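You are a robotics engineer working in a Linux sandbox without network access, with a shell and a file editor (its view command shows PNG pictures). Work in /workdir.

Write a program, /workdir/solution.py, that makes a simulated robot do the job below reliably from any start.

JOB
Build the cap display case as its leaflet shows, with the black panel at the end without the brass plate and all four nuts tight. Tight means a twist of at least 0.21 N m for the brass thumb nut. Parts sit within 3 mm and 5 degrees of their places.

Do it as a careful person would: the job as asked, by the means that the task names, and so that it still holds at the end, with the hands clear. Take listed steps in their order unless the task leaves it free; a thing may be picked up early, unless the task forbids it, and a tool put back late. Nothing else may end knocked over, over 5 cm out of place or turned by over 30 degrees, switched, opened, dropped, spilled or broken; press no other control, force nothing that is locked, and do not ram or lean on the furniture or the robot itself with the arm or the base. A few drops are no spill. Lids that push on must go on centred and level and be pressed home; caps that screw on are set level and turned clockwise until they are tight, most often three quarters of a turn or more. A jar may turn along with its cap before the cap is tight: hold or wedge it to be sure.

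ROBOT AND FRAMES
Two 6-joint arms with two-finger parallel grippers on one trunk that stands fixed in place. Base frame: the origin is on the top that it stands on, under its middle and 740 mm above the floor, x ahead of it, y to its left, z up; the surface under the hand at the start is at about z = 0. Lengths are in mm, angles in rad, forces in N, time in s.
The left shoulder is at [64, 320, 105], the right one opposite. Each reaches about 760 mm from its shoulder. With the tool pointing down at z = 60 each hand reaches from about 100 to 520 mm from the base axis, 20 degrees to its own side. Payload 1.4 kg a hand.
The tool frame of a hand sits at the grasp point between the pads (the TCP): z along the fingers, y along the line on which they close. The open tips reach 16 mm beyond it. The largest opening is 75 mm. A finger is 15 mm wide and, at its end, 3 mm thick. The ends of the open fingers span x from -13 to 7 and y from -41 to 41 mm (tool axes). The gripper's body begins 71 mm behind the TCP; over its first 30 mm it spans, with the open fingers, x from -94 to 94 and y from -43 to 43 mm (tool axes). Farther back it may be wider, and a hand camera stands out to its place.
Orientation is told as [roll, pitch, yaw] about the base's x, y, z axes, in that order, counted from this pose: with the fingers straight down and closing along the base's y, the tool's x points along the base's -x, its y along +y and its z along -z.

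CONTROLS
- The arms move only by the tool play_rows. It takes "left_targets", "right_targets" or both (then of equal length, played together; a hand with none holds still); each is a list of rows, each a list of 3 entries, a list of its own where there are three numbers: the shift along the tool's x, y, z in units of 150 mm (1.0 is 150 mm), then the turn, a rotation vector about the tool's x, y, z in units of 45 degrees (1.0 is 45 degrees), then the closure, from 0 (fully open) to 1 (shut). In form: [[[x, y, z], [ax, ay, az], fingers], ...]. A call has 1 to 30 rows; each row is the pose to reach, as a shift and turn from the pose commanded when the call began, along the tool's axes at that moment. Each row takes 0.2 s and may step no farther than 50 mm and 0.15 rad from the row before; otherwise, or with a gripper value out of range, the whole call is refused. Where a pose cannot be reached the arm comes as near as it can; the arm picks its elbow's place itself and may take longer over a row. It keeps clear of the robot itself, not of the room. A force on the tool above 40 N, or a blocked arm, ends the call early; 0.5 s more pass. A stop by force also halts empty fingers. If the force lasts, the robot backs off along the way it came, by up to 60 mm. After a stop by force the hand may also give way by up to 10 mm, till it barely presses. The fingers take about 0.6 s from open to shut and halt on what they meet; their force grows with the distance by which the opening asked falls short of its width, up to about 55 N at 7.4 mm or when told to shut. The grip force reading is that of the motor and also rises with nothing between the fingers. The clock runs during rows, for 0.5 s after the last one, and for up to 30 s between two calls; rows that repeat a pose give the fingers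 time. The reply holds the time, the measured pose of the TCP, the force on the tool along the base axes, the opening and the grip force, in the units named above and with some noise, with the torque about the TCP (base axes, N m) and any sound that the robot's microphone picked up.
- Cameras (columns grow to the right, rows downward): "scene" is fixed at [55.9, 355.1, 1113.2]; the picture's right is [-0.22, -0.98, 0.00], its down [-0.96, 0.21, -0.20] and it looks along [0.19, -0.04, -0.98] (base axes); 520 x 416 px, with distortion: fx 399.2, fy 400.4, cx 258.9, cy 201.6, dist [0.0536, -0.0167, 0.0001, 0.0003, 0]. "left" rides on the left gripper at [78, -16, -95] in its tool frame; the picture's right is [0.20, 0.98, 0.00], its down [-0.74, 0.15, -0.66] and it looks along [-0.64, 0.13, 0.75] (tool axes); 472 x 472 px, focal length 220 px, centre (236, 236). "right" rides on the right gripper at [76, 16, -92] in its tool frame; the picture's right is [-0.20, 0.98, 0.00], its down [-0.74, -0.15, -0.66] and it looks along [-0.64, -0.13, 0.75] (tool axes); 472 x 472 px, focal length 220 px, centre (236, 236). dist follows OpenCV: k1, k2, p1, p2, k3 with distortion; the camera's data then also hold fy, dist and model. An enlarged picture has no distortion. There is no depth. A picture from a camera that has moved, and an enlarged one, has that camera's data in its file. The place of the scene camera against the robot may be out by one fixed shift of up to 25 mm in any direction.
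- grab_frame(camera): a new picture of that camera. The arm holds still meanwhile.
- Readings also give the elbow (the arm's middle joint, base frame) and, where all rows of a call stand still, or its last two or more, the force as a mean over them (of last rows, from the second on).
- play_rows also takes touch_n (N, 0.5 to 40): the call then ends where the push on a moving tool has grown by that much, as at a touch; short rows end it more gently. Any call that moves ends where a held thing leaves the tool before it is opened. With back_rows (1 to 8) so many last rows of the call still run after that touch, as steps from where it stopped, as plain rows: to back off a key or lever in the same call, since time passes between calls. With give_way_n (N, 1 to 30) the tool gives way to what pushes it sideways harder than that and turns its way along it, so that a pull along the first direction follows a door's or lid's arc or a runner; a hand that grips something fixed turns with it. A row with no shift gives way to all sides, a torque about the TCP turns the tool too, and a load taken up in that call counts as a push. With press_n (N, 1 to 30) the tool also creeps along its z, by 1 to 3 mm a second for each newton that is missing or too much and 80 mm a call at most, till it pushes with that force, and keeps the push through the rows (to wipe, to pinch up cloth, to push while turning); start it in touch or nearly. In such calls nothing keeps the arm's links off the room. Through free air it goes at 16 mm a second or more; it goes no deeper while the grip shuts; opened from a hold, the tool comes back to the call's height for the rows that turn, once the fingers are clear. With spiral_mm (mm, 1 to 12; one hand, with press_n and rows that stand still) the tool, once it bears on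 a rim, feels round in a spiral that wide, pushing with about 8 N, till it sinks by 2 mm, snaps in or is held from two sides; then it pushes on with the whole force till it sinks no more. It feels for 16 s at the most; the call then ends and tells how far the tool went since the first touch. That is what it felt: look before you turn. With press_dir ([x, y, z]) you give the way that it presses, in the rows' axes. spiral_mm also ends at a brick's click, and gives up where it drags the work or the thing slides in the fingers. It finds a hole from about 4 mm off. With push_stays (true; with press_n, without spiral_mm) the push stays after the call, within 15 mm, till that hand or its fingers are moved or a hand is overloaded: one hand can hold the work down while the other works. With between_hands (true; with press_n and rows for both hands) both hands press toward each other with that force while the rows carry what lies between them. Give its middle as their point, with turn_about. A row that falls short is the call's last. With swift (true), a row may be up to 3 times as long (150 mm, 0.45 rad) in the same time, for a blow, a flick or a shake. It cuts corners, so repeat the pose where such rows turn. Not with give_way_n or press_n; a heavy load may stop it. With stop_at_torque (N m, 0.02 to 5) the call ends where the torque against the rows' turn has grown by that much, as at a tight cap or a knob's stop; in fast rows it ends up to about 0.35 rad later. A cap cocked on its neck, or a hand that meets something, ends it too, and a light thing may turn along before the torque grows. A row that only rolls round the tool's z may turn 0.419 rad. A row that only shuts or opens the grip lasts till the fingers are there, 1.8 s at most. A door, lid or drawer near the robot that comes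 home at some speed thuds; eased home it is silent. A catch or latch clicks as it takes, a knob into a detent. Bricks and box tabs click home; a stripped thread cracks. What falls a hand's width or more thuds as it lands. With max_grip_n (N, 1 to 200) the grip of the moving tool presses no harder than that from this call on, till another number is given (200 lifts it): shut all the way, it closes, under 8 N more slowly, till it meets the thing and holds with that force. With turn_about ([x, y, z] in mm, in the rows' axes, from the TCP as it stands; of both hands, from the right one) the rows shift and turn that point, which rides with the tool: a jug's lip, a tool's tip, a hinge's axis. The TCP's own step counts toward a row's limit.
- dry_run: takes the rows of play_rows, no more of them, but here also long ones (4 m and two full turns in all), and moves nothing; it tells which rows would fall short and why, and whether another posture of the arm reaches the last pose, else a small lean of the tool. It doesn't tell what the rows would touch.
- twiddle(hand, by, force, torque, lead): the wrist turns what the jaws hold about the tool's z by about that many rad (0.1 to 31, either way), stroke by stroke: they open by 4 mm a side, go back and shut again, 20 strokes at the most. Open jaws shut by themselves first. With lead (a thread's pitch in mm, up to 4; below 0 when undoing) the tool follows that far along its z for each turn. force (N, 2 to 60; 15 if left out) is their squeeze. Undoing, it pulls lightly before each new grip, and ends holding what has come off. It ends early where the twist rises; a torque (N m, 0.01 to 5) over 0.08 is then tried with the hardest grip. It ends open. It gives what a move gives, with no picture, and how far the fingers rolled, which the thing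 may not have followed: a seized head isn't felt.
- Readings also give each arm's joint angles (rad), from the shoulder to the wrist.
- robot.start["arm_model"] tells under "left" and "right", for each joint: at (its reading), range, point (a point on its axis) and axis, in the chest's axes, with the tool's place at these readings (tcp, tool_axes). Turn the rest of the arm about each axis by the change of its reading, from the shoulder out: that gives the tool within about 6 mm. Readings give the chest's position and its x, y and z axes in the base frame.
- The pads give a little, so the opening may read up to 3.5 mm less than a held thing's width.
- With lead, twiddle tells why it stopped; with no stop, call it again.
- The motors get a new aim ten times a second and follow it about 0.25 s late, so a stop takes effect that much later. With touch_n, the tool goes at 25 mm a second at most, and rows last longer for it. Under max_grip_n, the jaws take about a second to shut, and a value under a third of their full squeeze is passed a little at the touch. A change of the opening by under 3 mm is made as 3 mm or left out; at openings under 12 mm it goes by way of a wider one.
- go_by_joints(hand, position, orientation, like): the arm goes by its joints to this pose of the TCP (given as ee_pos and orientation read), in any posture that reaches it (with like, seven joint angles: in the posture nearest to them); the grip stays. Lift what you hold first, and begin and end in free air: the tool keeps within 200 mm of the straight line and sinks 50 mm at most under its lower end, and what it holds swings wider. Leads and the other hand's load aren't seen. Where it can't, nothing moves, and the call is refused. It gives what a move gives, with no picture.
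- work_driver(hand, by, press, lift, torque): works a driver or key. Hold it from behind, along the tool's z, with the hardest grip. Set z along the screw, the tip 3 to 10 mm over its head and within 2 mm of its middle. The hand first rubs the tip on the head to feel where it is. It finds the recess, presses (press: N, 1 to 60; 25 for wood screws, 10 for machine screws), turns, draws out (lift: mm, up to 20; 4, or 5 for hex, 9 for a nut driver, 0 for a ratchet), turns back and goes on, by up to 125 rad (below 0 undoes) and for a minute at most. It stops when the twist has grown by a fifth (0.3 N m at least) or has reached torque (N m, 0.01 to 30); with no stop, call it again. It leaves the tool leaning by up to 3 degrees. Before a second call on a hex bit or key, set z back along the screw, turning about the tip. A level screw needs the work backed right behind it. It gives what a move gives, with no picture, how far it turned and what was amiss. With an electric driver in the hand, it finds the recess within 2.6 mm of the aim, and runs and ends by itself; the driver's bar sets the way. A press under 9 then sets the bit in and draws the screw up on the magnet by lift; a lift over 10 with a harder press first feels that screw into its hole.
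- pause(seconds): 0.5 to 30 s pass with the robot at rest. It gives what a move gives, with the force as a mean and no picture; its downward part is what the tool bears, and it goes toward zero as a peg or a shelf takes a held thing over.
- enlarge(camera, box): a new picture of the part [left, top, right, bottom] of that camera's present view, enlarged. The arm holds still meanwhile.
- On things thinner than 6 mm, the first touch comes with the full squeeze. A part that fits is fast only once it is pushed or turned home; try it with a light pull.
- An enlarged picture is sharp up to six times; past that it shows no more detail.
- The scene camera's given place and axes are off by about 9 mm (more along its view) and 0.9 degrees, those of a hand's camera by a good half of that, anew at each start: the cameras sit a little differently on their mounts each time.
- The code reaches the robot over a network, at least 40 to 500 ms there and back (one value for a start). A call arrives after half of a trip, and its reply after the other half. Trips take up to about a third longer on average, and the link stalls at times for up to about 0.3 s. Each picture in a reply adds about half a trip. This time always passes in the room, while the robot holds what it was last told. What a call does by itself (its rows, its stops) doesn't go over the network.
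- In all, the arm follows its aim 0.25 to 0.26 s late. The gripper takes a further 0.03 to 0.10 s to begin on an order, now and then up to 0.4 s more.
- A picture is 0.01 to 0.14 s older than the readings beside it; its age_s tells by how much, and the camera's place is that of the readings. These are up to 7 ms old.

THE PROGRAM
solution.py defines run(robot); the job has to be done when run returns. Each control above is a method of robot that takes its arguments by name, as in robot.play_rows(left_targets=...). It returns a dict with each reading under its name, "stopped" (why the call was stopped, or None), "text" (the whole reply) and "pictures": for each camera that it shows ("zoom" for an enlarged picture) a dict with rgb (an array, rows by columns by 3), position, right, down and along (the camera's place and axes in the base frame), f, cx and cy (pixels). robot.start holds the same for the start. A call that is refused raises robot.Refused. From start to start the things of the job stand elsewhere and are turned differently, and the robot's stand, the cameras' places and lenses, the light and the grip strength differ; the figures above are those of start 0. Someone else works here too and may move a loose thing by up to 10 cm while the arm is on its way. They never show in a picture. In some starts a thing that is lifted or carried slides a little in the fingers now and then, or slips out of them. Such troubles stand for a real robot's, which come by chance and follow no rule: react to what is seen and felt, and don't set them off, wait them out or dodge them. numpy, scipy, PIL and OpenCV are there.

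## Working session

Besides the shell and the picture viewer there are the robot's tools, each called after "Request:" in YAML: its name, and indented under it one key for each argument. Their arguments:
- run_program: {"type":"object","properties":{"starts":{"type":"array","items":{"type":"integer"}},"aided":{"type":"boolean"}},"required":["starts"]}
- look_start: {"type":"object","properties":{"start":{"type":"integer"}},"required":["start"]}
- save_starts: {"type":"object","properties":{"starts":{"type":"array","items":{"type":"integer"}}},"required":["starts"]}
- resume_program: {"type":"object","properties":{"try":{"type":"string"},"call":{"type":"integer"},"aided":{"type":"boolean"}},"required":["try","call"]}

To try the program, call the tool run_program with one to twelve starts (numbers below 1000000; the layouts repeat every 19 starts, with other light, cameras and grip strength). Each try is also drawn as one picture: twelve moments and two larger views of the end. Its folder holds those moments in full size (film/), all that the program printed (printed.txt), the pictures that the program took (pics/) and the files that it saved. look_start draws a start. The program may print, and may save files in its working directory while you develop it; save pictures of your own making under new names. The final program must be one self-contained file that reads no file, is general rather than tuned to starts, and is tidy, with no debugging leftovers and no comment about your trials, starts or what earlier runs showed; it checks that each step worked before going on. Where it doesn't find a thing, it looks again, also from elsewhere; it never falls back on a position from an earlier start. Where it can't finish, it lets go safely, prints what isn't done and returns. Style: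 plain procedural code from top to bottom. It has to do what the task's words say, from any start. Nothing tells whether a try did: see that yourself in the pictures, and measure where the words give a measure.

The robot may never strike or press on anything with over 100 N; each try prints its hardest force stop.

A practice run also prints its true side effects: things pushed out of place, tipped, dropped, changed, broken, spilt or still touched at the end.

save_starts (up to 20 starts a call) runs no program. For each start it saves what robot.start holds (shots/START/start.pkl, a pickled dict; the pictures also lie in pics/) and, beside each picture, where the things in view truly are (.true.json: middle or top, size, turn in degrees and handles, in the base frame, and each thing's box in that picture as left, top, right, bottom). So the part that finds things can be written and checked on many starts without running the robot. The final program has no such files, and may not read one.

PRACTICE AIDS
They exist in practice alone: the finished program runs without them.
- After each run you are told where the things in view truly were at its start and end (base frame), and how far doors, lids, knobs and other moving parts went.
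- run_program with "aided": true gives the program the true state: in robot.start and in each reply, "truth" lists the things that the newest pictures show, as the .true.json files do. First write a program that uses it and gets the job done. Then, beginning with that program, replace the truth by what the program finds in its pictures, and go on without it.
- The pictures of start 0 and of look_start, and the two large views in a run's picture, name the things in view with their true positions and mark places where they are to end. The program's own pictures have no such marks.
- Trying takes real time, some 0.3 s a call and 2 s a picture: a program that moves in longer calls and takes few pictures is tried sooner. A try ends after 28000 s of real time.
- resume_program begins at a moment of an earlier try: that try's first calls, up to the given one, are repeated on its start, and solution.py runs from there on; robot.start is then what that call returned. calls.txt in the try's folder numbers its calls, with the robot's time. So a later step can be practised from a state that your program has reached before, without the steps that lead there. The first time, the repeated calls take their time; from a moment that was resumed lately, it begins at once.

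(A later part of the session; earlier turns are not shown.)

```bash
cd /workdir; sed -n 520,1060p solution.py
```

```text
    points, ways = (np.vstack(part) for part in zip(*parts))
    rays = (eye - points)[:, None, None]
    cuts = (model['solids'] + [[0.3], [-0.3]] - points[:, None, None]) / np.where(abs(rays) < 1e-9, 1e-9, rays)
    enter, leave = cuts.min(2).max(2), cuts.max(2).min(2)
    free = ~((enter < leave) & (leave > 0) & (enter < 1)).any(1)
    return points[free], ways[free]


def find_edges(picture, seen, ways, reach):
    """Looks across each expected edge, reach pixels far.  Gives the planes through the camera in which
    the edges were found, scaled to pixels, and how clearly each was found (0 to 1)."""
    spots = project(picture, seen)
    along = ways[:, :2] - seen[:, :2] / seen[:, 2:] * ways[:, 2:]
    along /= norm(along)[:, None] + 1e-9
    across = np.c_[-along[:, 1], along[:, 0]]
    steps = np.arange(-np.ceil(reach.max()) - 2, np.ceil(reach.max()) + 2.1, 0.5)
    image, profile = picture['rgb'].astype(np.float32), 0
    for k in (-1.5, -0.5, 0.5, 1.5):
        grid = (spots[:, None] + steps[:, None] * across[:, None] + k * along[:, None]).astype(np.float32)
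        profile = profile + cv2.remap(image, grid, None, cv2.INTER_LINEAR, borderMode=cv2.BORDER_REPLICATE)
    profile /= profile.mean((1, 2), keepdims=True) / 2 + 2 * image.mean() + 20
    slope = ndimage.gaussian_filter1d(profile, 1.4, axis=1, order=1, mode='nearest')
    contrast = norm(slope @ np.array([[2 / 3, 6, 0], [2 / 3, -6, 4], [2 / 3, 0, -4]], np.float32))
    inner = contrast[:, 1:-1]
    peaks = (inner >= contrast[:, :-2]) & (inner > contrast[:, 2:]) & (abs(steps[1:-1]) < reach[:, None] + 0.5)
    score = peaks * np.minimum(inner, 0.15) * np.exp(-0.7 * (steps[1:-1] / reach[:, None]) ** 2)
    best, each = score.argmax(1) + 1, np.arange(len(seen))
    before, top, after = (contrast[each, best + k] for k in (-1, 0, 1))
    offset = steps[best] + np.clip(0.25 * (before - after) / np.minimum(before - 2 * top + after, -1e-9), -0.25, 0.25)
    found = seen[:, :2] / seen[:, 2:] * picture['f'] + offset[:, None] * across
    planes = np.c_[across * picture['f'], -(across * found).sum(1)]
    return planes, np.clip((top - 0.02) / 0.04, 0, 1) * (score.max(1) > 0)


def match_edges(shots, model, T, reach):
    """For each edge point of the model at T: the point, its plane in the world, mm per pixel, clearness."""
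    rows = [np.zeros((0, 9))]
    for shot in shots:
        to_camera = inv(shot['eye']) @ T
        points, ways = visible_edges(model, inv(to_camera)[:3, 3])
        seen = apply(to_camera, points)
        for picture in shot['pictures']:
            grain = np.maximum(seen[:, 2], 1) / picture['f']
            use = in_sight(shot, seen, picture) & (reach / grain < (90 if picture is shot['pictures'][0] else 45))
            if use.any():
                planes, clear = find_edges(picture, seen[use], ways[use] @ to_camera[:3, :3].T,
                                           np.maximum(reach / grain[use], 2.0))
                normals = planes @ shot['eye'][:3, :3].T / picture['f']
                rows.append(np.c_[points[use], normals, normals @ shot['eye'][:3, 3], grain[use], clear])
    return np.vstack(rows)


def fit(shots, model, guess, doubt, reaches, start=None):
    """Fits a thing's pose to its edges.  doubt is how far the guess may be out (turns and shifts along its
    level axes).  Gives the pose, the share of edge points that agree and the information matrix."""
    scaled = np.kron(np.eye(2), rz(-yaw_of(guess)) @ guess[:3, :3]) / np.array(doubt)[:, None]
    T, prior = guess if start is None else start, scaled.T @ scaled
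    for reach in reaches:
        rows = match_edges(shots, model, T, reach)
        points, normals, (level, grain, clear) = rows[:, :3], rows[:, 3:6], rows[:, 6:].T
        noise = np.hypot(0.45 * grain, 0.2 if len(shots) == 1 else 0.45)
        for width in (reach / 2, reach / 4, reach / 6, reach / 6):
            miss = (apply(T, points) * normals).sum(1) - level
            local = normals @ T[:3, :3]
            slopes = np.c_[np.cross(points, local), local]
            scale = np.maximum(noise, width)
            weight = 0.15 * clear / (scale ** 2 + miss ** 2)
            information = slopes.T @ (slopes * weight[:, None])
            pull = slopes.T @ (weight * miss) + prior @ six_of(inv(guess) @ T)
            T = T @ nudge(-np.linalg.solve(information + prior, pull))
    agree = (clear * (abs(miss) < 1.6 * noise)).sum() / (len(miss) + 10)
    return T, agree, information


def best_fit(shots, kind, guess, doubt, reaches):
    """The best of the fits that start from each of the kind's changes in turn, and its agreement."""
    T, agree, _ = fit(shots, kind['shape'], guess, doubt, reaches)
    for changes in kind['changes']:
        fits = [(*fit(shots, kind['shape'], guess @ change, doubt, reaches[-4:], T @ change)[:2], guess @ change)
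                for change in changes]
        best = max(fits, key=lambda result: result[1])
        if best[1] > agree + 0.02:
            T, agree, guess = best
    return T, agree


def top_view(shots, tint, places):
    """A colour measure at a grid of places, averaged over the shots, and where it is known."""
    total, weights = 0, 1e-12
    for shot in shots:
        picture, seen = shot['pictures'][0], apply(inv(shot['eye']), places)
        image = np.log(cv2.GaussianBlur(picture['rgb'].astype(np.float32), (0, 0), 0.7) + 4) @ np.float32(tint)
        weight = in_sight(shot, seen) * np.maximum(shot['eye'][2, 3] - places[..., 2], 0) / norm(seen) ** 2
        total = total + weight * cv2.remap(image, project(picture, seen).astype(np.float32), None, cv2.INTER_LINEAR)
        weights = weights + weight
    return total / weights, weights > 1e-9


def pattern_view(shots, kind, places):
    """How the kind's colour stands out at a grid of places."""
    view, known = top_view(shots, kind['tint'], places)
    return np.float32(np.clip(view - (np.median(view[known]) if known.any() else 0), *kind['span']) * known)


def pattern_grid(kind):
    half = int(kind['size'] / kind['step'])
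    return np.mgrid[-half:half + 1, -half:half + 1] * kind['step']


def pattern_score(shots, kind, T):
    """How well the kind's pattern shows at a pose."""
    u, v = pattern_grid(kind)
    view = pattern_view(shots, kind, apply(T, np.dstack([u, v, 0 * u + kind['height'] - kind['rests']])))
    return min((kernel * view).sum() for kernel in kind['pattern'](u, v))


def likely_places(shots, kind, area, levels, count):
    """The poses where the kind's pattern shows best, the best first.  An area is x from, x to, y from,
    y to and the most likely yaw; the levels tell how much higher than at first the thing may stand there."""
    step, (u, v), found = kind['step'], pattern_grid(kind), []
    xs, ys = (np.arange(low - u.max(), high + u.max() + step, step) for low, high in (area[:2], area[2:4]))
    turns, half = area[4] + kind['turns'], len(u) // 2
    patterns = [kind['pattern'](u * np.cos(a) + v * np.sin(a), v * np.cos(a) - u * np.sin(a)) for a in turns]
    for level in levels:
        view = pattern_view(shots, kind, np.dstack(np.broadcast_arrays(xs[:, None], ys, kind['height'] + level)))
        scores = np.array([np.min([cv2.matchTemplate(view, np.float32(kernel), cv2.TM_CCORR) for kernel in kernels], 0)
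                           for kernels in patterns])
        best, turn_of = scores.max(0), turns[scores.argmax(0)]
        i, j = np.indices(best.shape)
        for _ in range(count):
            a, b = np.unravel_index(best.argmax(), best.shape)
            found.append((best[a, b], flat(xs[a + half], ys[b + half], turn_of[a, b], kind['rests'] + level)))
            best[np.hypot(i - a, j - b) * step < kind['apart']] = -9
    found.sort(key=lambda place: -place[0])
    return [T @ kind.get('stance', np.eye(4)) for score, T in found if score > kind['least']]


# ---------------------------------------------------------------- the kit

PLINTH_TOP, POST_TOP, ROD_TOP, PEG_OFFSET = 24.0, 144.0, 158.0, 35.0
POST_HEIGHT, PANEL_HEIGHT, LID_THICK, NUT_HEIGHT, THREAD_TURNS = 128.0, 119.0, 3.2, 14.0, 6.3
NUT_SEAT = POST_TOP + LID_THICK
RODS = [(146.0, -98.0), (146.0, 98.0), (-146.0, -98.0), (-146.0, 98.0)]


def plinth_shape():
    lines = rectangle(164, 116, PLINTH_TOP) + rectangle(164, 116, 2.5)
    for rod in RODS:
        lines += rectangle(11.5, 11.5, PLINTH_TOP, rod)
    rods = [(*rod, [(2.6, 30), (2.6, 144), (2.9, 146), (2.9, 155)], False) for rod in RODS]
    return shape(lines, 4.0, rods, [[(-164, -116, -5), (164, 116, PLINTH_TOP)]])


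def post_shape(gap):
    """The frame of a post, as of a panel, is at the middle of its top."""
    side = np.array([(11, -11, 0), (11, -2.3, 0), (6, -2.3, 0), (6, 2.3, 0), (11, 2.3, 0)])
    top = np.vstack([side @ rz(k * np.pi / 2).T for k in range(4)])
    outer, drop = top[abs(top).max(1) > 10], np.array([0, 0, POST_HEIGHT])
    lines = chain(top) + [(p, p - drop) for p in outer]
    lines += [(a - drop, b - drop) for a, b in chain(outer) if norm(a - b) > 6]
    return shape(lines, gap, [(0, 0, [(4.5, 0), (3.5, 0), (0, 0)], True)], [[(-11, -11, -POST_HEIGHT), (11, 11, 0)]])


def joined(base, part, place):
    """A shape with the straight edges and the boxes of another added at place."""
    (points, ways), (more_points, more_ways) = base['straight'], part['straight']
    return dict(base, straight=(np.vstack([points, more_points + place]), np.vstack([ways, more_ways])),
                solids=np.vstack([base['solids'], part['solids'] + place]))


def frame_shape():
    """The dark border of the lid."""
    bars = [[(x - 4.7, -114, 0), (x + 4.7, 114, LID_THICK)] for x in (-157.1, 157.1)]
    bars += [[(-161.8, y - 4.7, 0), (161.8, y + 4.7, LID_THICK)] for y in (-109.3, 109.3)]
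    return shape(rectangle(161.8, 114, LID_THICK) + rectangle(152.3, 104.5, LID_THICK), 4.0, solids=bars)


def panel_shape(length):
    lines = rectangle(length / 2, 1.55, 0) + rectangle(length / 2, 1.55, -PANEL_HEIGHT)
    lines += [(p, p - [0, 0, PANEL_HEIGHT]) for p in corners((-length / 2, length / 2), (-1.55, 1.55), (0,))]
    return shape(lines, 3.0, solids=[[(-length / 2, -1.55, -PANEL_HEIGHT), (length / 2, 1.55, 0)]])


def block_shape():
    dome = [(0, 0), (66.2, 0)] + [(66.2 * np.cos(a), 8 + 56.4 * np.sin(a)) for a in np.linspace(0, 1.35, 14)]
    return shape(turned=[(0, 0, dome, False), (0, 0, [(10.1, 66), (10.1, 81.6), (0, 81.6)], True)])


def lid_shape():
    lines = rectangle(161.8, 114, LID_THICK) + rectangle(161.8, 114, 0.2) + rectangle(152.3, 104.5, LID_THICK)
    knob = (0, 0, [(0, 19), (13.3, 19), (13.3, 27.5), (0, 27.5)], False)
    return shape(lines, 4.0, [knob], [[(-161.8, -114, -3), (161.8, 114, LID_THICK)]])


def nut_shape():
    """A disc that stands on a collar."""
    outline = [(0, 0), (3.1, 0), (7.7, 0), (7.7, 3.9), (13.7, 3.9)] + [(r, NUT_HEIGHT) for r in (13.7, 3.1, 0)]
    solids = [[(-r * np.cos(a), -r * np.sin(a), low), (r * np.cos(a), r * np.sin(a), NUT_HEIGHT)]
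              for r, low in ((7.7, 0), (13.7, 3.9)) for a in np.arange(15, 90, 15) * DEG]
    return shape(turned=[(0, 0, outline, True)], solids=solids)


def even(zone):
    return zone / max(zone.sum(), 1)


def ring(x, y, inner, outer):
    return even((np.hypot(x, y) >= inner) & (np.hypot(x, y) < outer))


def band(x, y, half_x, half_y, inner, outer):
    beyond = np.maximum(abs(x) - half_x, abs(y) - half_y)
    return even((beyond >= inner) & (beyond < outer))


def plinth_pattern(x, y):
    return [band(x, y, 164, 116, -25, 0) - band(x, y, 164, 116, 0, 25)]


def lid_pattern(x, y):
    return [band(x, y, 162, 114, -9, 0) - (band(x, y, 162, 114, 2, 10) + band(x, y, 162, 114, -20, -11)) / 2]


def nut_pattern(x, y):
    return [ring(x, y, 0, 13) - ring(x, y, 17, 26)]


def block_pattern(x, y):
    return [ring(x, y, 0, 60) - 0.4 * ring(x, y, 70, 95)]


def post_pattern(x, y):
    top = even((np.maximum(abs(x), abs(y)) < 10.5) & (np.minimum(abs(x), abs(y)) > 3.3))
    return [top - 0.6 * ring(x, y, 0, 3.2) - 0.4 * band(x, y, 0, 0, 12, 17)]


def lying_post_pattern(x, y):
    half = POST_HEIGHT / 2
    return [band(x + half, y, half, 11, -11, 0) - band(x + half, y, half, 11, 3, 15)]


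def panel_pattern(length):
    def pattern(x, y):
        line, beside = abs(y) < 1.6, (abs(y) > 3.5) & (abs(y) < 8)

        def stripe(start, end):
            part = (x > start) & (x < end)
            return even(line & part) - even(beside & part)
        end = length / 2
        return [stripe(0, end) / 2 + stripe(end - 25, end) / 2 - stripe(end, end + 20) * 0.7,
                stripe(-end, 0) / 2 + stripe(-end, 25 - end) / 2 - stripe(-end - 20, -end) * 0.7]
    return pattern


def grasps(spots, tilts, headings):
    """Poses of the tool in a thing's frame, with the middle of the pads at each of the spots."""
    return [pointing(spot, tilt * DEG, heading * DEG) @ shift(*-PADS)
            for spot in spots for tilt in tilts for heading in headings]


def nut_grasp(tilt, heading):
    return pointing((0, 0, 11 + tilt / DEG / 10), tilt, heading) @ shift(*-PADS)


def panel_kind(name, length, dark):
    half = length / 2
    leans = [pose(rx(angle * DEG)) for angle in (-6, -4, -2, 2, 4, 6)]
    sways = [up(-PANEL_HEIGHT) @ pose(rx(angle * DEG)) @ up(PANEL_HEIGHT) for angle in (-5, -2.5, 2.5, 5)]
    shifts = [shift(x, 0, 0) for x in range(-40, 41, 5) if x]
    return dict(name=name, shape=panel_shape(length), box=corners((-half, 0, half), (-2, 2), (-PANEL_HEIGHT, 0)),
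                tops=corners(np.linspace(-half, half, 24), (0,), (0,)), dark=dark,
                pattern=panel_pattern(length), tint=(-2, 0 if dark else 2, 0.7), span=(-1, 1.5), height=127.0,
                size=half + 22, step=1.5, turns=np.arange(-20, 20.1, 1) * DEG, least=0.05, apart=25,
                plain=0.3, rests=127.0, levels=(0, 16), border=-50, sure=0.58, lean=(0.06, 0.003),
                changes=[leans + sways, shifts] * 2, sways=sways,
                width=3.1, opening=24, fold=2, weight=length / 230,
                grasps=grasps(corners((-40, -20, 0, 20, 40), (0,), (-16, -26)), range(24, 57, 4), (0, 180)))


# A kind of part is described by:
#   shape, box, tops       its edges, the corners round it, and its highest points
#   pattern ... apart      how it shows from above (see likely_places), and the score that is plain proof
#   rests, levels, border  its height at first, how much higher it may come to stand, and the y beyond which
#                          the left hand looks for it
#   sure, lean, changes    the agreement that proves a fit, how far it may lean, and further starts for a fit
#   sways                  how it may have tipped over in its slot
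#   handles, set_down      where the pads take it once it has fallen over, with z toward the end that is to come up;
#                          the pads' height as it is set down again, and the lean from which it then rights itself
#   width ... grasps       how it is held, with the order of its symmetry about z
LATTICE = [shift(*step) for step in corners((-2.5, 0, 2.5), (-2.5, 0, 2.5), (0,)) if step.any()]
ON_EDGE = [flat(0, 0, yaw * DEG, 13.7) @ pose(ry(np.pi / 2)) @ up(-9) for yaw in range(0, 360, 20)]
PLINTH = dict(name='plinth', shape=plinth_shape(), box=corners((-164, 0, 164), (-116, 116), (PLINTH_TOP, 90)),
              tops=np.array([(*rod, ROD_TOP) for rod in RODS]),
              pattern=plinth_pattern, tint=(1, -1.55, 0.55), span=(-0.15, 0.2), height=15.0,
              size=230, step=4, turns=np.arange(-36, 37, 2) * DEG, least=0.03, apart=50,
              rests=0.0, levels=(0,), border=-50, sure=0.45, lean=(0.002, 0.002), changes=[LATTICE])
LID = dict(name='lid', shape=lid_shape(), box=corners((-162, 0, 162), (-114, 114), (0, 20)),
           tops=corners((-9, 9), (-9, 9), (27.5,)),
           pattern=lid_pattern, tint=(-0.6, -0.4, 0), span=(-0.3, 1), height=3.0,
           size=215, step=3, turns=np.arange(-40, 41, 1.5) * DEG, least=0.1, apart=30,
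           rests=0.0, levels=(0, POST_TOP, ROD_TOP), border=200, sure=0.52, lean=(0.002, 0.002), changes=[],
           width=26.6, opening=50, fold=2, weight=5.0, grasps=grasps([(0, 0, 22)], range(0, 46, 5), range(0, 360, 15)))
NUT = dict(name='nut', shape=nut_shape(), box=corners((-14, 14), (-14, 14), (0, NUT_HEIGHT)),
           tops=corners((-9, 9), (-9, 9), (NUT_HEIGHT,)),
           pattern=nut_pattern, tint=(0, 1, -1), span=(-0.1, 0.8), height=9.0,
           size=28, step=2, turns=np.zeros(1), least=0.15, apart=24,
           rests=0.0, levels=(0, NUT_SEAT, PLINTH_TOP), border=200, sure=0.55, lean=(0.002, 0.002),
           changes=[[up(3), up(6)], ON_EDGE], handles=[up(9)], set_down=(18, 30 * DEG),
           width=27.2, opening=42, fold=24, weight=0.6,
           grasps=[nut_grasp(tilt * DEG, heading * DEG) for tilt in range(0, 41, 5) for heading in range(0, 360, 15)])
BLOCK = dict(name='cap block', shape=block_shape(), box=corners((-66, 66), (-66, 66), (0, 82)),
             tops=np.vstack([corners((-7, 7), (-7, 7), (82,)), corners((-35, 35), (-35, 35), (46,))]),
             pattern=block_pattern, tint=(1, -0.2, -0.8), span=(-0.3, 0.8), height=28.0,
             size=98, step=4, turns=np.zeros(1), least=0.02, apart=40,
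             rests=0.0, levels=(0, PLINTH_TOP), border=-50, sure=0.46, lean=(0.002, 0.002), changes=[],
             width=20.2, opening=44, fold=24, weight=1.5,
             grasps=grasps([(0, 0, 78)], range(10, 61, 5), range(0, 360, 15)))
POST = dict(name='post', shape=post_shape(0.7), box=corners((-11, 11), (-11, 11), (-POST_HEIGHT, 0)),
            tops=corners((-11, 0, 11), (-11, 0, 11), (0,)),
            pattern=post_pattern, tint=(0, 0, 1), span=(-1.5, 1), height=140.0,
            size=25, step=1.25, turns=np.arange(-45, 45, 7.5) * DEG, least=0.15, apart=25, plain=0.7,
            rests=140.0, levels=(0, -12, 12), border=-50, sure=0.5, lean=(0.01, 0.01), changes=[],
            handles=[up(-20), up(20 - POST_HEIGHT) @ pose(rx(np.pi))], set_down=(POST_HEIGHT - 20, 2 * DEG),
            width=22.0, opening=42, fold=4, weight=0.8,
            grasps=grasps([(0, 0, -20), (0, 0, -32), (0, 0, -44)], range(24, 57, 3), range(0, 360, 90)))
LYING_POST = dict(name='post', shape=POST['shape'], box=POST['box'], tops=POST['tops'], stance=pose(ry(np.pi / 2)),
                  pattern=lying_post_pattern, tint=(-1, 0, 1), span=(-0.2, 0.4), height=18.0,
                  size=145, step=3, turns=np.arange(0, 360, 3) * DEG, least=0.1, apart=25,
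                  rests=11.0, levels=(0, PLINTH_TOP), border=-50, sure=0.54, lean=(0.002, 0.002),
                  changes=[[up(-64) @ pose(rx(yaw * DEG), (0, y, 0)) @ up(64)
                            for yaw in range(-24, 25, 4) for y in (-6, 0, 6)], [up(z) for z in range(-24, 25, 6)]] * 2)
SHORT = panel_kind('short panel', 182.0, False)
BLACK = panel_kind('black panel', 182.0, True)
LONG = panel_kind('long panel', 278.0, False)


# ---------------------------------------------------------------- calibrating


def plinth_outline(shot, guess):
    """A picture that shows nothing but the plinth's red-brown patch, and the edges that bound it."""
    picture, eye = shot['pictures'][0], inv(guess)[:3, 3]
    redness = np.log(cv2.GaussianBlur(picture['rgb'].astype(np.float32), (0, 0), 1.6) + 4) @ np.float32(PLINTH['tint'])
    inside = apply(guess, corners(np.linspace(-150, 150, 21), np.linspace(-105, 105, 15), (PLINTH_TOP,)))
    u, v = project(picture, inside[in_sight(shot, inside)]).astype(int).T
    grey = np.full(redness.shape, 20.0)
    if len(u):
        red = redness > np.percentile(redness[v, u], 75) - 0.095
        patches = ndimage.label(ndimage.binary_opening(red & ~shot['hidden'], np.ones((5, 5))))[0]
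        chosen = 1 + np.bincount(patches[v, u], minlength=2)[1:].argmax()
        grey += 100 * ndimage.binary_fill_holes(patches == chosen)
    lines = [(a, b) if np.cross(b - a, eye - a)[2] > 0 else (a * [1, 1, 0.1], b * [1, 1, 0.1])
             for a, b in rectangle(164, 116, PLINTH_TOP)]
    return [dict(picture, rgb=np.dstack([grey] * 3))], shape(lines, 5.0)


def sighting(shot, guess, reach):
    """The plinth's pose in the camera's frame from one shot: its inverse, the matrix that weighs a miss
    against it, and the share of edge points that agree."""
    pictures, model = plinth_outline(shot, guess) if reach > 8 else (shot['pictures'], PLINTH['shape'])
    view = dict(shot, eye=np.eye(4), pictures=pictures)
    T, agree, information = fit([view], model, guess, [0.1] * 3 + [30] * 3, (reach, reach * 0.6))
    lever = np.block([[np.eye(3), np.zeros((3, 3))], [np.cross(np.eye(3), inv(T)[:3, 3]), np.eye(3)]])
    wobble = lever @ np.diag([1e-6] * 3 + [0.16] * 3) @ lever.T * (reach / 2) ** 2
    spread = np.linalg.inv(information + np.diag([1.0] * 3 + [1e-5] * 3)) + wobble
    return inv(T), np.linalg.inv(np.linalg.cholesky((spread + spread.T) / 2)), agree


def calibrate(arm, shots, case):
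    """Finds the errors of the arm's stand, joints and camera mount from pictures of the plinth.
    Gives the plinth's pose as this arm sees it, or None where the pictures don't agree with each other."""
    values = np.zeros(21)
    doubt = np.r_[0.02, 0.02, 1e-5, 1e-3, 1e-3, 8, 1e-5, [0.04] * 5, [0.01] * 3, 5, 5, 9, 100, 100, 0.2]

    def plinth_seen(x, shot):
        return inv(lens_at(arm, shot['q'], x[:18])) @ case @ flat(*x[18:])

    def misses(x):
        pairs = zip(shots, sightings)
        return np.concatenate([root @ six_of(back @ plinth_seen(x, shot)) for shot, (back, root, _) in pairs])

    for reach in (80, 60, 45, 30, 20, 14, 9, 7, 5, 3.5, 2, 2):
        sightings = [sighting(shot, plinth_seen(values, shot), reach) for shot in shots]
        miss = misses(values)
        slopes = np.array([misses(values + 1e-3 * change) - miss for change in np.diag(doubt)]).T / 1e-3
        weight, step = np.ones(len(miss)), None
        for _ in range(8):
            pull = slopes.T @ (weight * miss) + values / doubt
            step = -np.linalg.solve(slopes.T * weight @ slopes + np.eye(21), pull)
            weight = 1 / (1 + ((miss + slopes @ step) / 2) ** 2)
        values = values + step * doubt
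    if np.median([agree for _, _, agree in sightings]) < 0.7 or np.median(abs(misses(values))) > 1.2:
        return None
    arm['fault'] = values[:18]
    return case @ flat(*values[18:])


# ---------------------------------------------------------------- finding things

OTHER = {'left': 'right', 'right': 'left'}
PARKED = {'left': 1.2, 'right': -0.55}


def lookouts(arm):
    """Postures high over the table from which the hand's camera can look, and the world as seen from each."""
    postures, points, side = [], hand_points(arm), SIDE[arm['hand']]
    while len(postures) < 2500:
        reach, bearing, z, tilt, heading, roll = arm['dice'].uniform([130, -1.3, 190, 0.1, -1.0, -1.7],
                                                                     [420, 1.9, 340, 0.87, 1.0, 1.7])
        place = shoulder(arm['hand']) * [1, 1, 0] + rz(side * bearing) @ [reach, 0, z]
        T = pointing(place, tilt, side * bearing + heading, roll)
        hand = apply(T, points)
        inside = hand[:, 2].min() > ABOVE_ALL + 12 and hand[:, 0].max() < 470 and hand[:, 1].min() > -480
        if inside and norm(hand[:, :2]).min() > 110 and leeway(arm, T) > 0.11:
            postures.append(joints_for(arm, T))
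    return np.array(postures), np.array([inv(lens_at(arm, q)) for q in postures])


def viewpoints(arm, points, count, favour):
    """Postures that differ much from each other and together show the points, in a short order."""
    postures, eyes = arm['lookouts']
    seen = np.einsum('nij,pj->npi', eyes[:, :3, :3], points) + eyes[:, None, :3, 3]
    u, v = np.moveaxis(seen[..., :2] / np.maximum(seen[..., 2:], 1), -1, 0)
    worth = ((abs(u) < 0.97) & (v > -0.97) & (v < -0.08)) / (norm(seen) + 100)
    novelty, luck, chosen = np.ones(len(postures)), favour * arm['dice'].uniform(0.85, 1, len(postures)), []
    for _ in range(count):
        k = (worth.sum(1) * novelty * luck).argmax()
        worth = worth * np.where(worth[k] > 0, 0.6, 1)
        novelty = np.minimum(novelty, norm((postures - postures[k]) * [1.5, 2, 2, 2, 1, 0.6]) / 2)
        chosen.append(postures[k])
    order = [arm['aim']]
    while chosen:
        order.append(chosen.pop(norm(np.array(chosen) - order[-1]).argmin()))
    return order[1:]


def look_round(arm, points, count, close_ups=(), favour=1.0):
    rise(arm)
    shots = []
    for q in viewpoints(arm, points, count, favour):
        travel(arm, q, rest=2)
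        shots.append(shoot(arm, close_ups))
    return shots


def portions(kind, T):
    """The parts of a thing that get an enlarged picture each."""
    box = apply(T, kind['box'])
    return [box[:8], box[4:]] if len(box) > 8 else [box]


def stand_by(arm, T):
    """Brings the empty hand to a pose high over the table, unless it is there."""
    if abs(joints_for(arm, T) - arm['aim']).max() > 1e-6:
        rise(arm)
        travel(arm, joints_for(arm, T))


def park(arm, bearing=None):
    """Puts the hand out of the way, high up and to its own side."""
    bearing = PARKED[arm['hand']] if bearing is None else bearing
    stand_by(arm, pointing(shoulder(arm['hand']) + rz(bearing) @ [230, 0, 165], 0.55, bearing))


def alone(job, hand):
    """Gives an arm, with the other one out of its way."""
    park(job[OTHER[hand]])
    return job[hand]


def looker(job, kind, y):
    return alone(job, 'left' if y > kind['border'] else 'right')


def near(T, distance):
    """The area round a pose."""
    return T[0, 3] - distance, T[0, 3] + distance, T[1, 3] - distance, T[1, 3] + distance, yaw_of(T)


def overview(job, kind, area, levels):
    """Enlarged pictures from the scene camera that together show the area."""
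    park(job['right'])
    park(job['left'], -0.7 if area[2] + area[3] > 700 else None)
    robot, shots, reach = job['left']['robot'], [], kind['size']
    whole, eye = job['scene picture'], job['scene camera']
    xs, ys = (np.linspace(low - reach, high + reach, int((high - low + 2 * reach) / (220 * kind['step'])) + 2)
              for low, high in (area[:2], area[2:4]))
    for x, y in itertools.product(zip(xs, xs[1:]), zip(ys, ys[1:])):
        spots = project(whole, apply(inv(eye), corners(x, y, np.add(levels, kind['height']))))
        box = np.clip([spots.min(0) - 3, spots.max(0) + 3], 0, whole['rgb'].shape[1::-1]).astype(int)
        if (box[1] - box[0]).min() > 20:
            picture = robot.enlarge(camera='scene', box=box.ravel().tolist())['pictures']['zoom']
            shots.append(dict(pictures=[picture], eye=eye, hidden=np.zeros(picture['rgb'].shape[:2], bool)))
    return shots


def survey(job, kind, area, levels, views):
    """Shots of an area: so many by a hand's camera or, for no views, those of the scene camera."""
    if not views:
        return overview(job, kind, area, levels)
    spots = corners(np.linspace(*area[:2], 8), np.linspace(*area[2:4], 8), np.add(levels, kind['height']))
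    shots = look_round(looker(job, kind, np.mean(area[2:4])), spots, views)
    return shots


def brightness(shots, points):
    """The median of the green light at the points, relative to each picture as a whole."""
    values = []
    for shot in shots:
        seen, level = apply(inv(shot['eye']), points), np.median(shot['pictures'][0]['rgb'][..., 1])
        for picture in shot['pictures'][1:]:
            u, v = np.round(project(picture, seen[in_sight(shot, seen, picture)])).astype(int).T
            values += list(picture['rgb'][v, u, 1] / level)
    return np.median(values) if values else np.nan


def other_panel(shots, kind, T, agree):
    """Whether the panel that was fitted at T is one of the other colour, or a shorter one."""
    if kind['dark'] != (brightness(shots, apply(T, kind['tops'])) < 0.68):
        return True
    ends = [T @ shift(x, 0, 0) for x in (-48, 48) if kind is LONG]
    fits = (fit(shots, SHORT['shape'], end, [0.003] * 3 + [5, 1, 1], (6, 3, 2, 1.5)) for end in ends)
    return any(share > agree + 0.08 for _, share, _ in fits)


def right_way_up(shots, T):
    """The pose of a nut that lies flat at T, with its collar below or on top.  Only the near half of a collar
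    on top shows, so it is taken to be there where it agrees nearly as well as a plain top."""
    over, doubt = up(17.9) @ pose(rx(np.pi)), [0.002] * 3 + [3] * 3
    upright, plain, collared = T if T[2, 2] > 0 else T @ over, 0, 0
    for shot in shots:
        seen, share, _ = fit([shot], NUT['shape'], upright, doubt, (6, 4, 3, 2, 1.5))
        plain, collared = plain + share, collared + fit([shot], NUT['shape'], seen @ over, doubt, (2, 1.5))[1]
    return upright @ over if collared > 0.86 * plain else upright


def examine(shots, kind, guess, height_doubt):
    """Fits a thing near guess.  Gives its pose, and how surely it is there by its edges and its pattern."""
    reaches = (12, 8, 5, 3, 2, 1.5) if kind['step'] > 2 else (6, 4, 3, 2, 1.5)
    T, agree = best_fit(shots, kind, guess, [*kind['lean'], 0.1, 8, 8, height_doubt], reaches)
    if kind is NUT and abs(T[2, 2]) > 0.7:
```

```bash
cd /workdir; sed -n 1060,1580p solution.py
```

```text
    if kind is NUT and abs(T[2, 2]) > 0.7:
        T = right_way_up(shots, T)
    if 'dark' in kind and other_panel(shots, kind, T, agree):
        return T, 0.0
    if 'plain' in kind:
        agree -= 0.15 * np.clip(1 - pattern_score(shots, kind, T) / kind['plain'], 0, 1)
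    return T, agree


def locate(arm, kind, guess, height_doubt=0.5):
    """Looks closely at a thing that should be near guess, and once more if in doubt.
    Gives its pose or None, and the shots."""
    shots, T = [], guess
    for _ in range(2):
        shots += look_round(arm, apply(T, np.vstack([kind['box'], kind['tops']])), 3, portions(kind, T))
        T, proof = examine(shots, kind, T, height_doubt)
        if proof < kind['sure'] + 0.2:
            for start in likely_places(shots, kind, near(guess, 0.6 * kind['apart']), [guess[2, 3] - kind['rests']], 1):
                T, proof = max((T, proof), examine(shots, kind, start, height_doubt), key=lambda result: result[1])
        if not -0.15 < proof - kind['sure'] < 0.05:
            break
    return T if proof > kind['sure'] else None, shots


def search(job, kind, count, home, last, others=(), allowed=lambda T: True):
    """Finds the poses of so many things of a kind, apart from the others: where they were last, else round
    there on whatever they may have come to stand, else in their home area, in ever more pictures."""
    found, seen = [], []

    def is_new(T, failed=()):
        tried = any(norm((T - other)[:3, 3]) < kind['apart'] / 2 for other in failed)
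        return allowed(T) and not tried and all(norm((T - other)[:2, 3]) > kind['apart'] for other in [*others, *found])

    def is_at(form, guess):
        T, shots = locate(looker(job, kind, guess[1, 3]), form, guess, 2 if last else 0.5)
        seen.extend(shots)
        if T is None or not is_new(T):
            return False
        found.append(T)
        return True

    def try_places(form, shots, area):
        failed = []
        while shots and len(found) < count and len(failed) < 3:
            places = likely_places(shots, form, area, form['levels'] if last else (0,), 10)
            guess = next((T for T in places if is_new(T, failed)), None)
            if guess is None:
                break
            if not is_at(form, guess):
                failed.append(guess)

    areas = [near(T, 130) for T in last if not (is_new(T) and is_at(kind, T))] + [home]
    for views, area in itertools.product((10, 0, 16), areas):
        if len(found) < count:
            shots = survey(job, kind, area, kind['levels'] if last else (0,), views)
            seen.extend(shots if views else [])
            for form in (POST, LYING_POST) if kind is POST and last else (kind,):
                try_places(form, seen if views else shots, area)
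    if len(found) < count:
        raise Trouble(f"the {kind['name']} is not to be seen")
    return found


# ---------------------------------------------------------------- choosing a grasp


def room(arm, T, tops):
    """How far the hand's camera and carriage stay from things that stand as high as tops."""
    side = SIDE[arm['hand']]
    balls = np.vstack([[(85, -17.5 * side, -103), (55, -8 * side, -120)], corners((-75, -10), (-32, 0, 32), (-75,))])
    gaps = apply(T, balls)[:, None] - tops
    gaps[..., 2] = np.maximum(gaps[..., 2], 0)
    return norm(gaps).min() - 20


def finger_room(T, opening, tops):
    """How far the open fingertips stay from things that stand higher than they are."""
    tips = apply(T, corners((-3,), (-opening / 2 - 2, opening / 2 + 2), (12,)))
    return norm((tips[:, None] - tops[tops[:, 2] > tips[0, 2]])[..., :2]).min(initial=99) - 9


def ease(arm, T, tops, drop):
    """How easily the hand stays at T and rises straight from there; negative where it can't."""
    return min(min(leeway(arm, up(part * drop) @ T) for part in (0, 0.5, 1)), (room(arm, T, tops) - 4) / 80, 0.3)


def ease_of_taking(arm, kind, T, tops, lift):
    return min(ease(arm, T, tops, lift), finger_room(T, kind['opening'], tops) / 25)


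def pivoted(T, angle):
    """The tool turned about the line on which its pads close, toward upright."""
    return T @ shift(*PADS) @ pose(ry(angle)) @ shift(*-PADS)


def best_pivot(arm, T, tops, drop):
    """The ease of coming down by drop to T with the hand pivoted on its post as suits best, and that angle."""
    angles = np.arange(0, 41, 8) * DEG
    return max((min(ease(arm, pivoted(T, angle), tops, drop), 0.1) - angle / 50, angle) for angle in angles)


def ease_of_putting(arm, kind, T, tops, drop):
    """The ease of coming down to T.  On a post the hand may pivot for the second and the last third of the way."""
    straight, third = ease(arm, T, tops, drop), drop / 3
    if kind is not POST or straight > 0.08:
        return straight
    first = ease(arm, up(2 * third) @ T, tops, third)
    return min(first, *(best_pivot(arm, up(low) @ T, tops, third)[0] for low in (third, 0))) if first > 0 else first


def choose_grasp(arm, kind, place, seat, tops, lift, drop):
    """The best way to take a thing from place and put it at seat: its ease, the grasp, and the seat turned
    by the thing's symmetry.  The hand rises straight by lift at the one and comes down by drop at the other.
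    The arm's whim lets it choose another way that is nearly as good."""
    best = -9, None, None
    for grasp in kind['grasps']:
        x, y, z = apply(grasp, PADS)
        price = 0.06 * np.arccos(-grasp[2, 2]) + np.hypot(x, y) / 2000 + (z - kind['box'][:, 2].max()) / 800
        taking = ease_of_taking(arm, kind, place @ grasp, tops, lift) - price
        for k in range(kind['fold'] if taking > best[0] else 0):
            turned = seat @ flat(0, 0, 2 * np.pi * k / kind['fold'])
            putting = ease_of_putting(arm, kind, turned @ grasp, tops, drop) - price
            worth = min(taking, putting) + 0.02 * (max(taking, putting) - 0.3)
            worth -= max(worth, 0) * arm['whim'] * arm['dice'].random()
            if worth > best[0]:
                best = worth, grasp, turned
    return best


def grips_from_above(handle, ground):
    """Poses of the tool that take a fallen thing by its handle, closing across its axis."""
    headings = np.arctan2(handle[1, 2], handle[0, 2]) + np.arange(0, 360, 15 if handle[2, 2] < -0.7 else 180) * DEG
    return [pointing((*handle[:2, 3], ground + 11 + abs(tilt) / 10), tilt * DEG, heading) @ shift(*-PADS)
            for tilt in range(-35, 41, 5) for heading in headings]


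def ways_of_setting_down(arm, height, tops, source):
    """For each tilt of the hand, its best pose over a free spot of the table near source, with its ease."""
    ways, points = {}, hand_points(arm)
    body = points[points[:, 2] < 0]
    for reach, bearing in itertools.product(range(250, 420, 40), np.arange(-70, 71, 7) * DEG):
        spot = shoulder(arm['hand']) * [1, 1, 0] + rz(bearing) @ [reach, 0, height]
        gap = norm((tops - spot)[:, :2]).min()
        for tilt in range(-30, 91, 5) if gap > 45 and -290 < spot[1] < 580 else ():
            T = pointing(spot, tilt * DEG, bearing) @ shift(*-PADS)
            easy, lowest = min(ease(arm, T, tops, 45), 0.1), apply(T, body)[:, 2].min()
            worth = easy + min(lowest, 30) / 600 + min(gap, 90) / 3000 - norm(spot - source) / 20000
            if easy > 0.02 and lowest > 6 and worth > ways.get(tilt, (-9,))[0]:
                ways[tilt] = worth, T
    return list(ways.values())


def choose_turn(arm, thing, ground, tops):
    """The best way to turn a fallen thing toward upright: its worth, the grasp, and its pose as it is let go."""
    kind, best = thing['kind'], (-9, None, None)
    height, enough = kind['set_down']
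    ways = ways_of_setting_down(arm, height, tops, thing['pose'][:3, 3])
    for handle in thing['pose'] @ kind['handles']:
        for grip in grips_from_above(handle, ground):
            taking = min(ease_of_taking(arm, kind, grip, tops, 45), 0.1) * (1 - arm['whim'] * arm['dice'].random())
            for putting, T in ways if taking > 0.01 else ():
                lean = np.arccos(np.clip((T @ inv(grip) @ handle)[2, 2], -1, 1))
                worth = taking + putting - max(lean, enough) - np.arccos(-grip[2, 2]) / 20
                if worth > best[0] and (kind is NUT or lean < enough):
                    best = worth, inv(thing['pose']) @ grip, T @ inv(grip) @ thing['pose']
    return best


# ---------------------------------------------------------------- taking and putting


def tops_but(job, thing):
    return np.vstack([apply(other['pose'], other['kind']['tops']) for other in job['things'] if other is not thing])


def fallen(thing):
    return thing['pose'][2, 2] < 0.7


def close_in(arm, goal):
    """Comes down the last stretch with open fingers."""
    glide(arm, up(14) @ goal, 10, rest=1)
    trim(arm)
    settle(arm, goal, 1.2)


def hover(arm, thing, grasp, opening):
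    """Brings the open hand over a thing for a last look that it is still there."""
    kind = thing['kind']
    set_grip(arm, opening)
    go_to(arm, up(45) @ thing['pose'] @ grasp)
    shot = shoot(arm, portions(kind, thing['pose']))
    doubt, changes = [*np.divide(kind['lean'], 6), 0.01, 1.2, 1.2, 0.2], [kind.get('sways', []) + LATTICE]
    T, agree = best_fit([shot], dict(kind, changes=changes), thing['pose'], doubt, (6, 4, 3, 2, 1.5))
    if agree < kind['sure'] - 0.15:
        raise Trouble(f"the {kind['name']} is no longer in its place")
    thing['pose'] = T


def holds(arm, width):
    return arm['grip'] == 1 and max(width - 4.5, 0.8) < arm['width'] < width + 3


def check_hold(arm, kind):
    if not holds(arm, kind['width']):
        raise Trouble(f"the {kind['name']} is not in the fingers")


def grip_thing(arm, thing, grasp):
    hover(arm, thing, grasp, thing['kind']['opening'])
    close_in(arm, thing['pose'] @ grasp)
    set_grip(arm, 0)
    check_hold(arm, thing['kind'])


def take(arm, thing, grasp):
    """Grips a thing and lifts it off."""
    kind = thing['kind']
    grip_thing(arm, thing, grasp)
    arm['thing'], arm['held'] = thing, inv(grasp)
    arm['bias'] = arm['bias'] + give(arm, arm['aim'], apply(arm['held'], kind['box'].mean(0)), [0, 0, kind['weight']])
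    glide(arm, up(30) @ thing['pose'] @ grasp, 6, rest=1)
    check_hold(arm, kind)
    trim(arm)


def let_go(arm, opening):
    relax(arm)
    set_grip(arm, opening)
    arm['thing'] = None
    glide(arm, up(30) @ tool_aim(arm), 8)


def haul(arm, goal):
    """Pulls what the fingers hold along the table, leading the joints more and more till it follows."""
    for _ in range(30):
        left = (goal - tool_now(arm))[:2, 3]
        if norm(left) < 3.5:
            return
        if norm(arm['force']) > 28:
            break
        trim(arm, 1)
        arm['aim'] = arm['q']
        glide(arm, shift(*-left * max(1 - 18 / norm(left), 0), 0) @ goal, 8, rest=1)
    raise Trouble('it does not slide')


def shot_at_case(job, arm, close_ups):
    """A shot whose camera's place is put right by where the case shows in it, and how well the case agrees."""
    shot, case = shoot(arm, close_ups), job['case']['pose']
    seen, agree = best_fit([shot], job['case']['kind'], case, [0.002] * 3 + [1.2] * 3, (5, 3, 2, 1.5))
    return dict(shot, eye=case @ inv(seen) @ shot['eye']), agree


def fit_load(shots, kind, tool, held):
    """The pose of a held thing, which may have slid down or pivoted between the pads, and its agreement."""
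    slides = [up(-z) for z in np.arange(0, kind['tops'][:, 2].max() - apply(inv(held), PADS)[2] + 9, 4)]
    pivots = [inv(held) @ pivoted(np.eye(4), angle * DEG) @ held for angle in (-4, 4, -8, 8)]
    best, T, agree = tool @ held, None, -1
    for changes in slides, pivots:
        for guess in [best @ change for change in changes]:
            seen, share, _ = fit(shots, kind['shape'], guess, [0.02] * 3 + [2] * 3, (8, 5, 3, 2, 1.5))
            if share > agree + 0.015:
                best, T, agree = guess, seen, share
    return T, agree


def look_at_load(job, arm, targets):
    """Finds how the arm holds its load, as the hands' cameras show it against the case.
    A nut is too well hidden for the other hand's camera."""
    kind, guess = arm['thing']['kind'], tool_now(arm) @ arm['held']
    close_ups = [target + corners((-20, 20), (-20, 20), (-15, 25)) for target in targets] + portions(kind, guess)
    arms = [arm] if kind is NUT else [arm, job[OTHER[arm['hand']]]]
    shots, case_agrees = zip(*[shot_at_case(job, each, close_ups) for each in arms])
    T, agree = fit_load(shots, kind, tool_now(arm), arm['held'])
    if len(arms) > 1 and max(case_agrees) < 0.3:
        raise Trouble('the plinth is no longer in its place')
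    if agree < 0.35:
        raise Trouble(f"the {kind['name']} is not to be seen in the fingers")
    arm['held'] = inv(tool_now(arm)) @ T


def hold_over(arm, seat, height):
    """Holds the load still at a height over its seat."""
    go_to(arm, up(height + 4) @ seat @ inv(arm['held']))
    trim(arm)
    settle(arm, up(height) @ seat @ inv(arm['held']), 2)
    check_hold(arm, arm['thing']['kind'])


def bring_over(job, arm, seat, entry, tips):
    """Brings the load to just over entry, with a look at it from higher up and another from there.
    Gives the tool's pose with the load seated, and its tips in the tool's frame."""
    gaps = [gap for gap in range(14, 33, 2) if leeway(arm, up(entry + gap + 4) @ seat @ inv(arm['held'])) > 0.01]
    go_to(arm, up(entry + max(gaps, default=8) + 4) @ seat @ inv(arm['held']))
    check_hold(arm, arm['thing']['kind'])
    look_at_load(job, arm, apply(up(entry) @ seat, tips))
    hold_over(arm, seat, entry + 8)
    look_at_load(job, arm, apply(up(entry) @ seat, tips))
    return seat @ inv(arm['held']), apply(arm['held'], tips)


def off_line(arm, seated, tips):
    """How far these points of the tool are, at the most, beside their places when the tool is at seated."""
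    return norm((apply(tool_now(arm), tips) - apply(seated, tips))[:, :2]).max()


def height_over(arm, seated, tips):
    """How high these points of the tool are over their places when the tool is at seated."""
    return (apply(tool_now(arm), tips) - apply(seated, tips))[:, 2]


def displaced(seated, tips, moves):
    """The tool's pose seated, changed so that its points tips make these moves (as nearly as they can)."""
    points = apply(seated, tips)
    middle, moves = points.mean(0), np.broadcast_to(moves, points.shape)
    levers = np.vstack([np.cross(lever, np.eye(3)) for lever in points - middle])
    turn = np.linalg.lstsq(levers, (moves - moves.mean(0)).ravel(), rcond=None)[0]
    return shift(*middle + moves.mean(0)) @ pose(rot(turn)) @ shift(*-middle) @ seated


def stir(arm, seated, tips, radius):
    """Presses the held thing down lightly, moves it round in a circle and turns it to and fro."""
    level, middle = up(height_over(arm, seated, tips).mean() - 1.5) @ seated, apply(seated, tips).mean(0)
    twist, path = radius / (norm(tips - tips.mean(0)).max() + 60), []
    for turn in np.linspace(0, 4 * np.pi, 26):
        part = min(turn / 2, 1, 2 * np.pi - turn / 2)
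        move = flat(*(middle + rz(turn) @ [radius * part, 0, 0])[:2], part * twist * np.sin(1.5 * turn))
        path.append(joints_for(arm, move @ shift(*-middle[:2], 0) @ level))
    play(arm, path, give(arm, arm['q'], tips.mean(0), [0, 0, -3.5]))


def lower(arm, seated, tips, low, patience=5):
    """Lowers the held thing to at most low over its seat, stirring it where it stalls.  Tells whether it got there."""
    stalls = 0
    while True:
        height = height_over(arm, seated, tips).max()
        if off_line(arm, seated, tips) > 8:
            return False
        if height < low:
            return True
        glide(arm, up(max(height - 24, low - 6)) @ seated, 3 if height < low + 10 else 5, rest=1)
        if height_over(arm, seated, tips).max() > max(height - 1.5, low):
            stalls += 1
            if stalls > patience:
                return False
            stir(arm, seated, tips, 2 + stalls)


def feed(arm, seated, tips, entry, depth):
    """Lowers the load by depth onto the rod or peg that ends at entry; where it stalls, tries a little beside."""
    ahead = rz(yaw_of(seated @ pose(DOWN)))
    for aside in (-0.3, 0), (-1.8, 0), (1.2, 0), (-0.5, 1.3), (-0.5, -1.3), (-3.3, 0), (2.7, 0):
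        beside = shift(*ahead @ [*aside, 0]) @ seated
        settle(arm, up(entry + 3) @ beside, 0.5 if len(tips) == 1 else 1, tips)
        if lower(arm, beside, tips, entry - depth, 1):
            return
    raise Trouble('it does not go on')


def thread_panel(arm, seated, tips, entry):
    """Feeds a panel's far corner into its slot, and then the near one."""
    along = seated[:3, :3] @ (tips[0] - tips[1]) / norm(tips[0] - tips[1])
    axes = np.array([along, np.cross([0, 0, 1], along), [0, 0, 1]])

    def corners_now():
        return (apply(tool_now(arm), tips) - apply(seated, tips)) @ axes.T - [0, 0, entry]

    def held_at(ahead, sides, heights):
        return displaced(seated, tips, np.c_[[ahead] * 2, sides, np.add(heights, entry)] @ axes)

    def sweep(ahead, swings, heights):
        turns = np.linspace(0, 2 * np.pi, int(4 * max(swings)) + 5)
        play(arm, [joints_for(arm, held_at(ahead, np.sin(turn) * np.array(swings), heights)) for turn in turns])

    def drops(corner, ahead, sides, heights):
        glide(arm, held_at(ahead, sides, heights), 3, rest=1)
        if corners_now()[corner, 2] > -3.5:
            sweep(ahead, (5 - 5 * corner, 5), heights)
        return corners_now()[corner, 2] < -3.5

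    for ahead, side in (-1, 0), (-2, 0), (-3, 1.2), (-3, -1.2):
        settle(arm, held_at(ahead, (side, side), (3, 14)), 0.6, tips[:1])
        if drops(0, ahead, (side, side), (-8, 3)):
            break
    else:
        raise Trouble('the panel does not go into its far slot')
    for side in 0, 0, 1.2, -1.2:
        glide(arm, held_at(1, (0, side), (-9, 4)), 3)
        sweep(3.5, (2.5, 0), (-9, 4))
        ahead, far_side, _ = corners_now()[0]
        settle(arm, held_at(ahead, (far_side, side), (-9, 3)), 0.7, tips[1:])
        if drops(1, ahead + 2, (far_side, side), (-13, -8)):
            return
    raise Trouble('the panel does not go into its near slot')


def thread(job, arm, seat, entry, tips):
    """Brings the load's tips onto their rods or into their slots, which begin at entry over the seat,
    and a low thing all the way down, a tall one a third of the way."""
    seated, spots = bring_over(job, arm, seat, entry, tips)
    if len(tips) == 2:
        thread_panel(arm, seated, spots, entry)
    else:
        feed(arm, seated, spots, entry, 4.5)
    if not lower(arm, seated, spots, 2 * entry / 3 + 4 if entry > 50 else 4.5):
        raise Trouble('it does not go down')
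    if entry > 50:
        look_at_load(job, arm, apply(up(entry) @ seat, tips))
        if off_line(arm, seat @ inv(arm['held']), apply(arm['held'], tips)) > 10.5:
            raise Trouble('it has gone down beside its place')


def guide_post(arm, seat, tops, stage):
    """Guides the held post down its rod in two stages.  Before each the hand pivots on it as far as the arm needs."""
    for low in stage, 0:
        angle = best_pivot(arm, up(low) @ seat @ inv(arm['held']), tops, stage)[1]
        if angle:
            set_grip(arm, 0, 10)
            glide(arm, pivoted(tool_aim(arm), angle), 8, rest=2)
            set_grip(arm, 0)
        post = pivoted(tool_now(arm), -angle) @ arm['held']
        arm['held'] = inv(tool_now(arm)) @ flat(*seat[:2, 3], yaw_of(post), post[2, 3])
        lower(arm, seat @ inv(arm['held']), PADS[None], low + 4.5)


def keep_trying(arm, action):
    """Does something with the load in the hand, again where it fails while the load is still there."""
    for left in 3, 2, 1, 0:
        try:
            return action()
        except Trouble:
            if not left or not holds(arm, arm['thing']['kind']['width']):
                raise


def move_over(arm, thing, grasp, seat, tops):
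    """Takes a thing and sets it down at seat.  Where the way is free it is carried low, so that it can't fall far."""
    take(arm, thing, grasp)
    way = [up(40) @ between(thing['pose'] @ grasp, seat @ grasp, part) for part in np.linspace(0, 1, 30)]
    if all(T[2, 3] < 75 and T[1, 3] > -360 and ease_of_taking(arm, thing['kind'], T, tops, 0) > 0.01 for T in way):
        glide(arm, way[0])
        glide(arm, way[-1], 25)
    keep_trying(arm, lambda: hold_over(arm, seat, 8))
    thing['pose'], arm['thing'] = seat, None
    lower(arm, seat @ grasp, PADS[None], 4.5)
    let_go(arm, thing['kind']['opening'])


def carry(job, arm, thing, seat, lift, entry, tips):
    """Takes a thing and puts it at seat.  Its points tips have to be threaded from entry over the seat on."""
    kind, tops = thing['kind'], tops_but(job, thing)
    _, grasp, seat = choose_grasp(arm, kind, thing['pose'], seat, tops, lift, entry + 8)
    take(arm, thing, grasp)
    tips = tips[np.argsort(-apply(arm['held'], tips)[:, 2])]
    keep_trying(arm, lambda: thread(job, arm, seat, entry, tips))
    thing['pose'], arm['thing'] = seat, None
    if kind is POST:
        guide_post(arm, seat, tops, entry / 3)
    else:
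        lower(arm, seat @ inv(arm['held']), apply(arm['held'], tips), 4.5)
    let_go(arm, kind['opening'])


def set_again(job, arm, thing, seat, tips):
    """Takes a tall thing that is on its rod or in its slots already, turns it true and sets it down."""
    kind, yaw = thing['kind'], yaw_of(thing['pose'])
    seat = flat(*seat[:2, 3], yaw - wrap(yaw - yaw_of(seat), 2 * np.pi / kind['fold']), seat[2, 3])
    grasp = choose_grasp(arm, dict(kind, fold=1), thing['pose'], seat, tops_but(job, thing), 30, 30)[1]
    take(arm, thing, grasp)
    glide(arm, up(30) @ seat @ grasp, 6, rest=1)
    thing['pose'], arm['thing'] = seat, None
    lower(arm, seat @ grasp, apply(inv(grasp), tips), 4.5)
    let_go(arm, kind['opening'])


def put_back(arm):
    """Sets the load back where it was taken; where it stalls, tries a little beside."""
    place, foot = arm['thing']['pose'], [(0, 0, arm['thing']['kind']['box'][:, 2].min() + 8)]
    if not fallen(arm['thing']):
        place = flat(*apply(place, foot)[0, :2], yaw_of(place), place[2, 3])
    seated, tips = place @ inv(arm['held']), apply(arm['held'], foot)
    go_to(arm, up(50) @ seated)
    trim(arm)
    for aside in 0, 2, -2, 4, -4, 0:
        settle(arm, up(45) @ seated @ shift(0, aside, 0), 0.7, tips)
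        if lower(arm, seated @ shift(0, aside, 0), tips, 4.5, 1):
            return


def put_down(arm):
    """Puts back what the hand still holds, and opens it.  A thing that it has lost is taken to be under it."""
    thing = arm['thing']
    if thing and holds(arm, thing['kind']['width']):
        put_back(arm)
    elif thing:
        under = tool_now(arm) @ arm['held']
        if norm((under - thing['pose'])[:2, 3]) > 12:
            thing['pose'] = flat(*under[:2, 3], yaw_of(under), thing['kind']['rests'])
    if arm['grip'] == 1:
        let_go(arm, min(arm['width'] + 20, 75))
    rise(arm)


def confirm(job, arm, thing):
    """Checks in a picture, and if in doubt in more, that a thing sits where it was put."""
    kind, seat = thing['kind'], thing['pose']

    def in_place(T):
        return norm((inv(seat) @ T)[:3, 3] * [kind['width'] > 5, 1, 1]) < 4
    shot, _ = shot_at_case(job, arm, portions(kind, seat))
    T, agree, _ = fit([shot], kind['shape'], seat, [0.004] * 3 + [1.5] * 3, (4, 3, 2, 1.5))
    if agree > kind['sure'] and in_place(T):
        return
    by_edges = {key: value for key, value in kind.items() if key != 'plain'}
    T, _ = locate(arm, dict(by_edges, changes=[[up(z) for z in (4, 8, 12, 16)]]), seat, 8)
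    if T is None or not in_place(T):
        thing['pose'] = seat if T is None else T
        raise Trouble(f"the {kind['name']} does not sit in its place")
```

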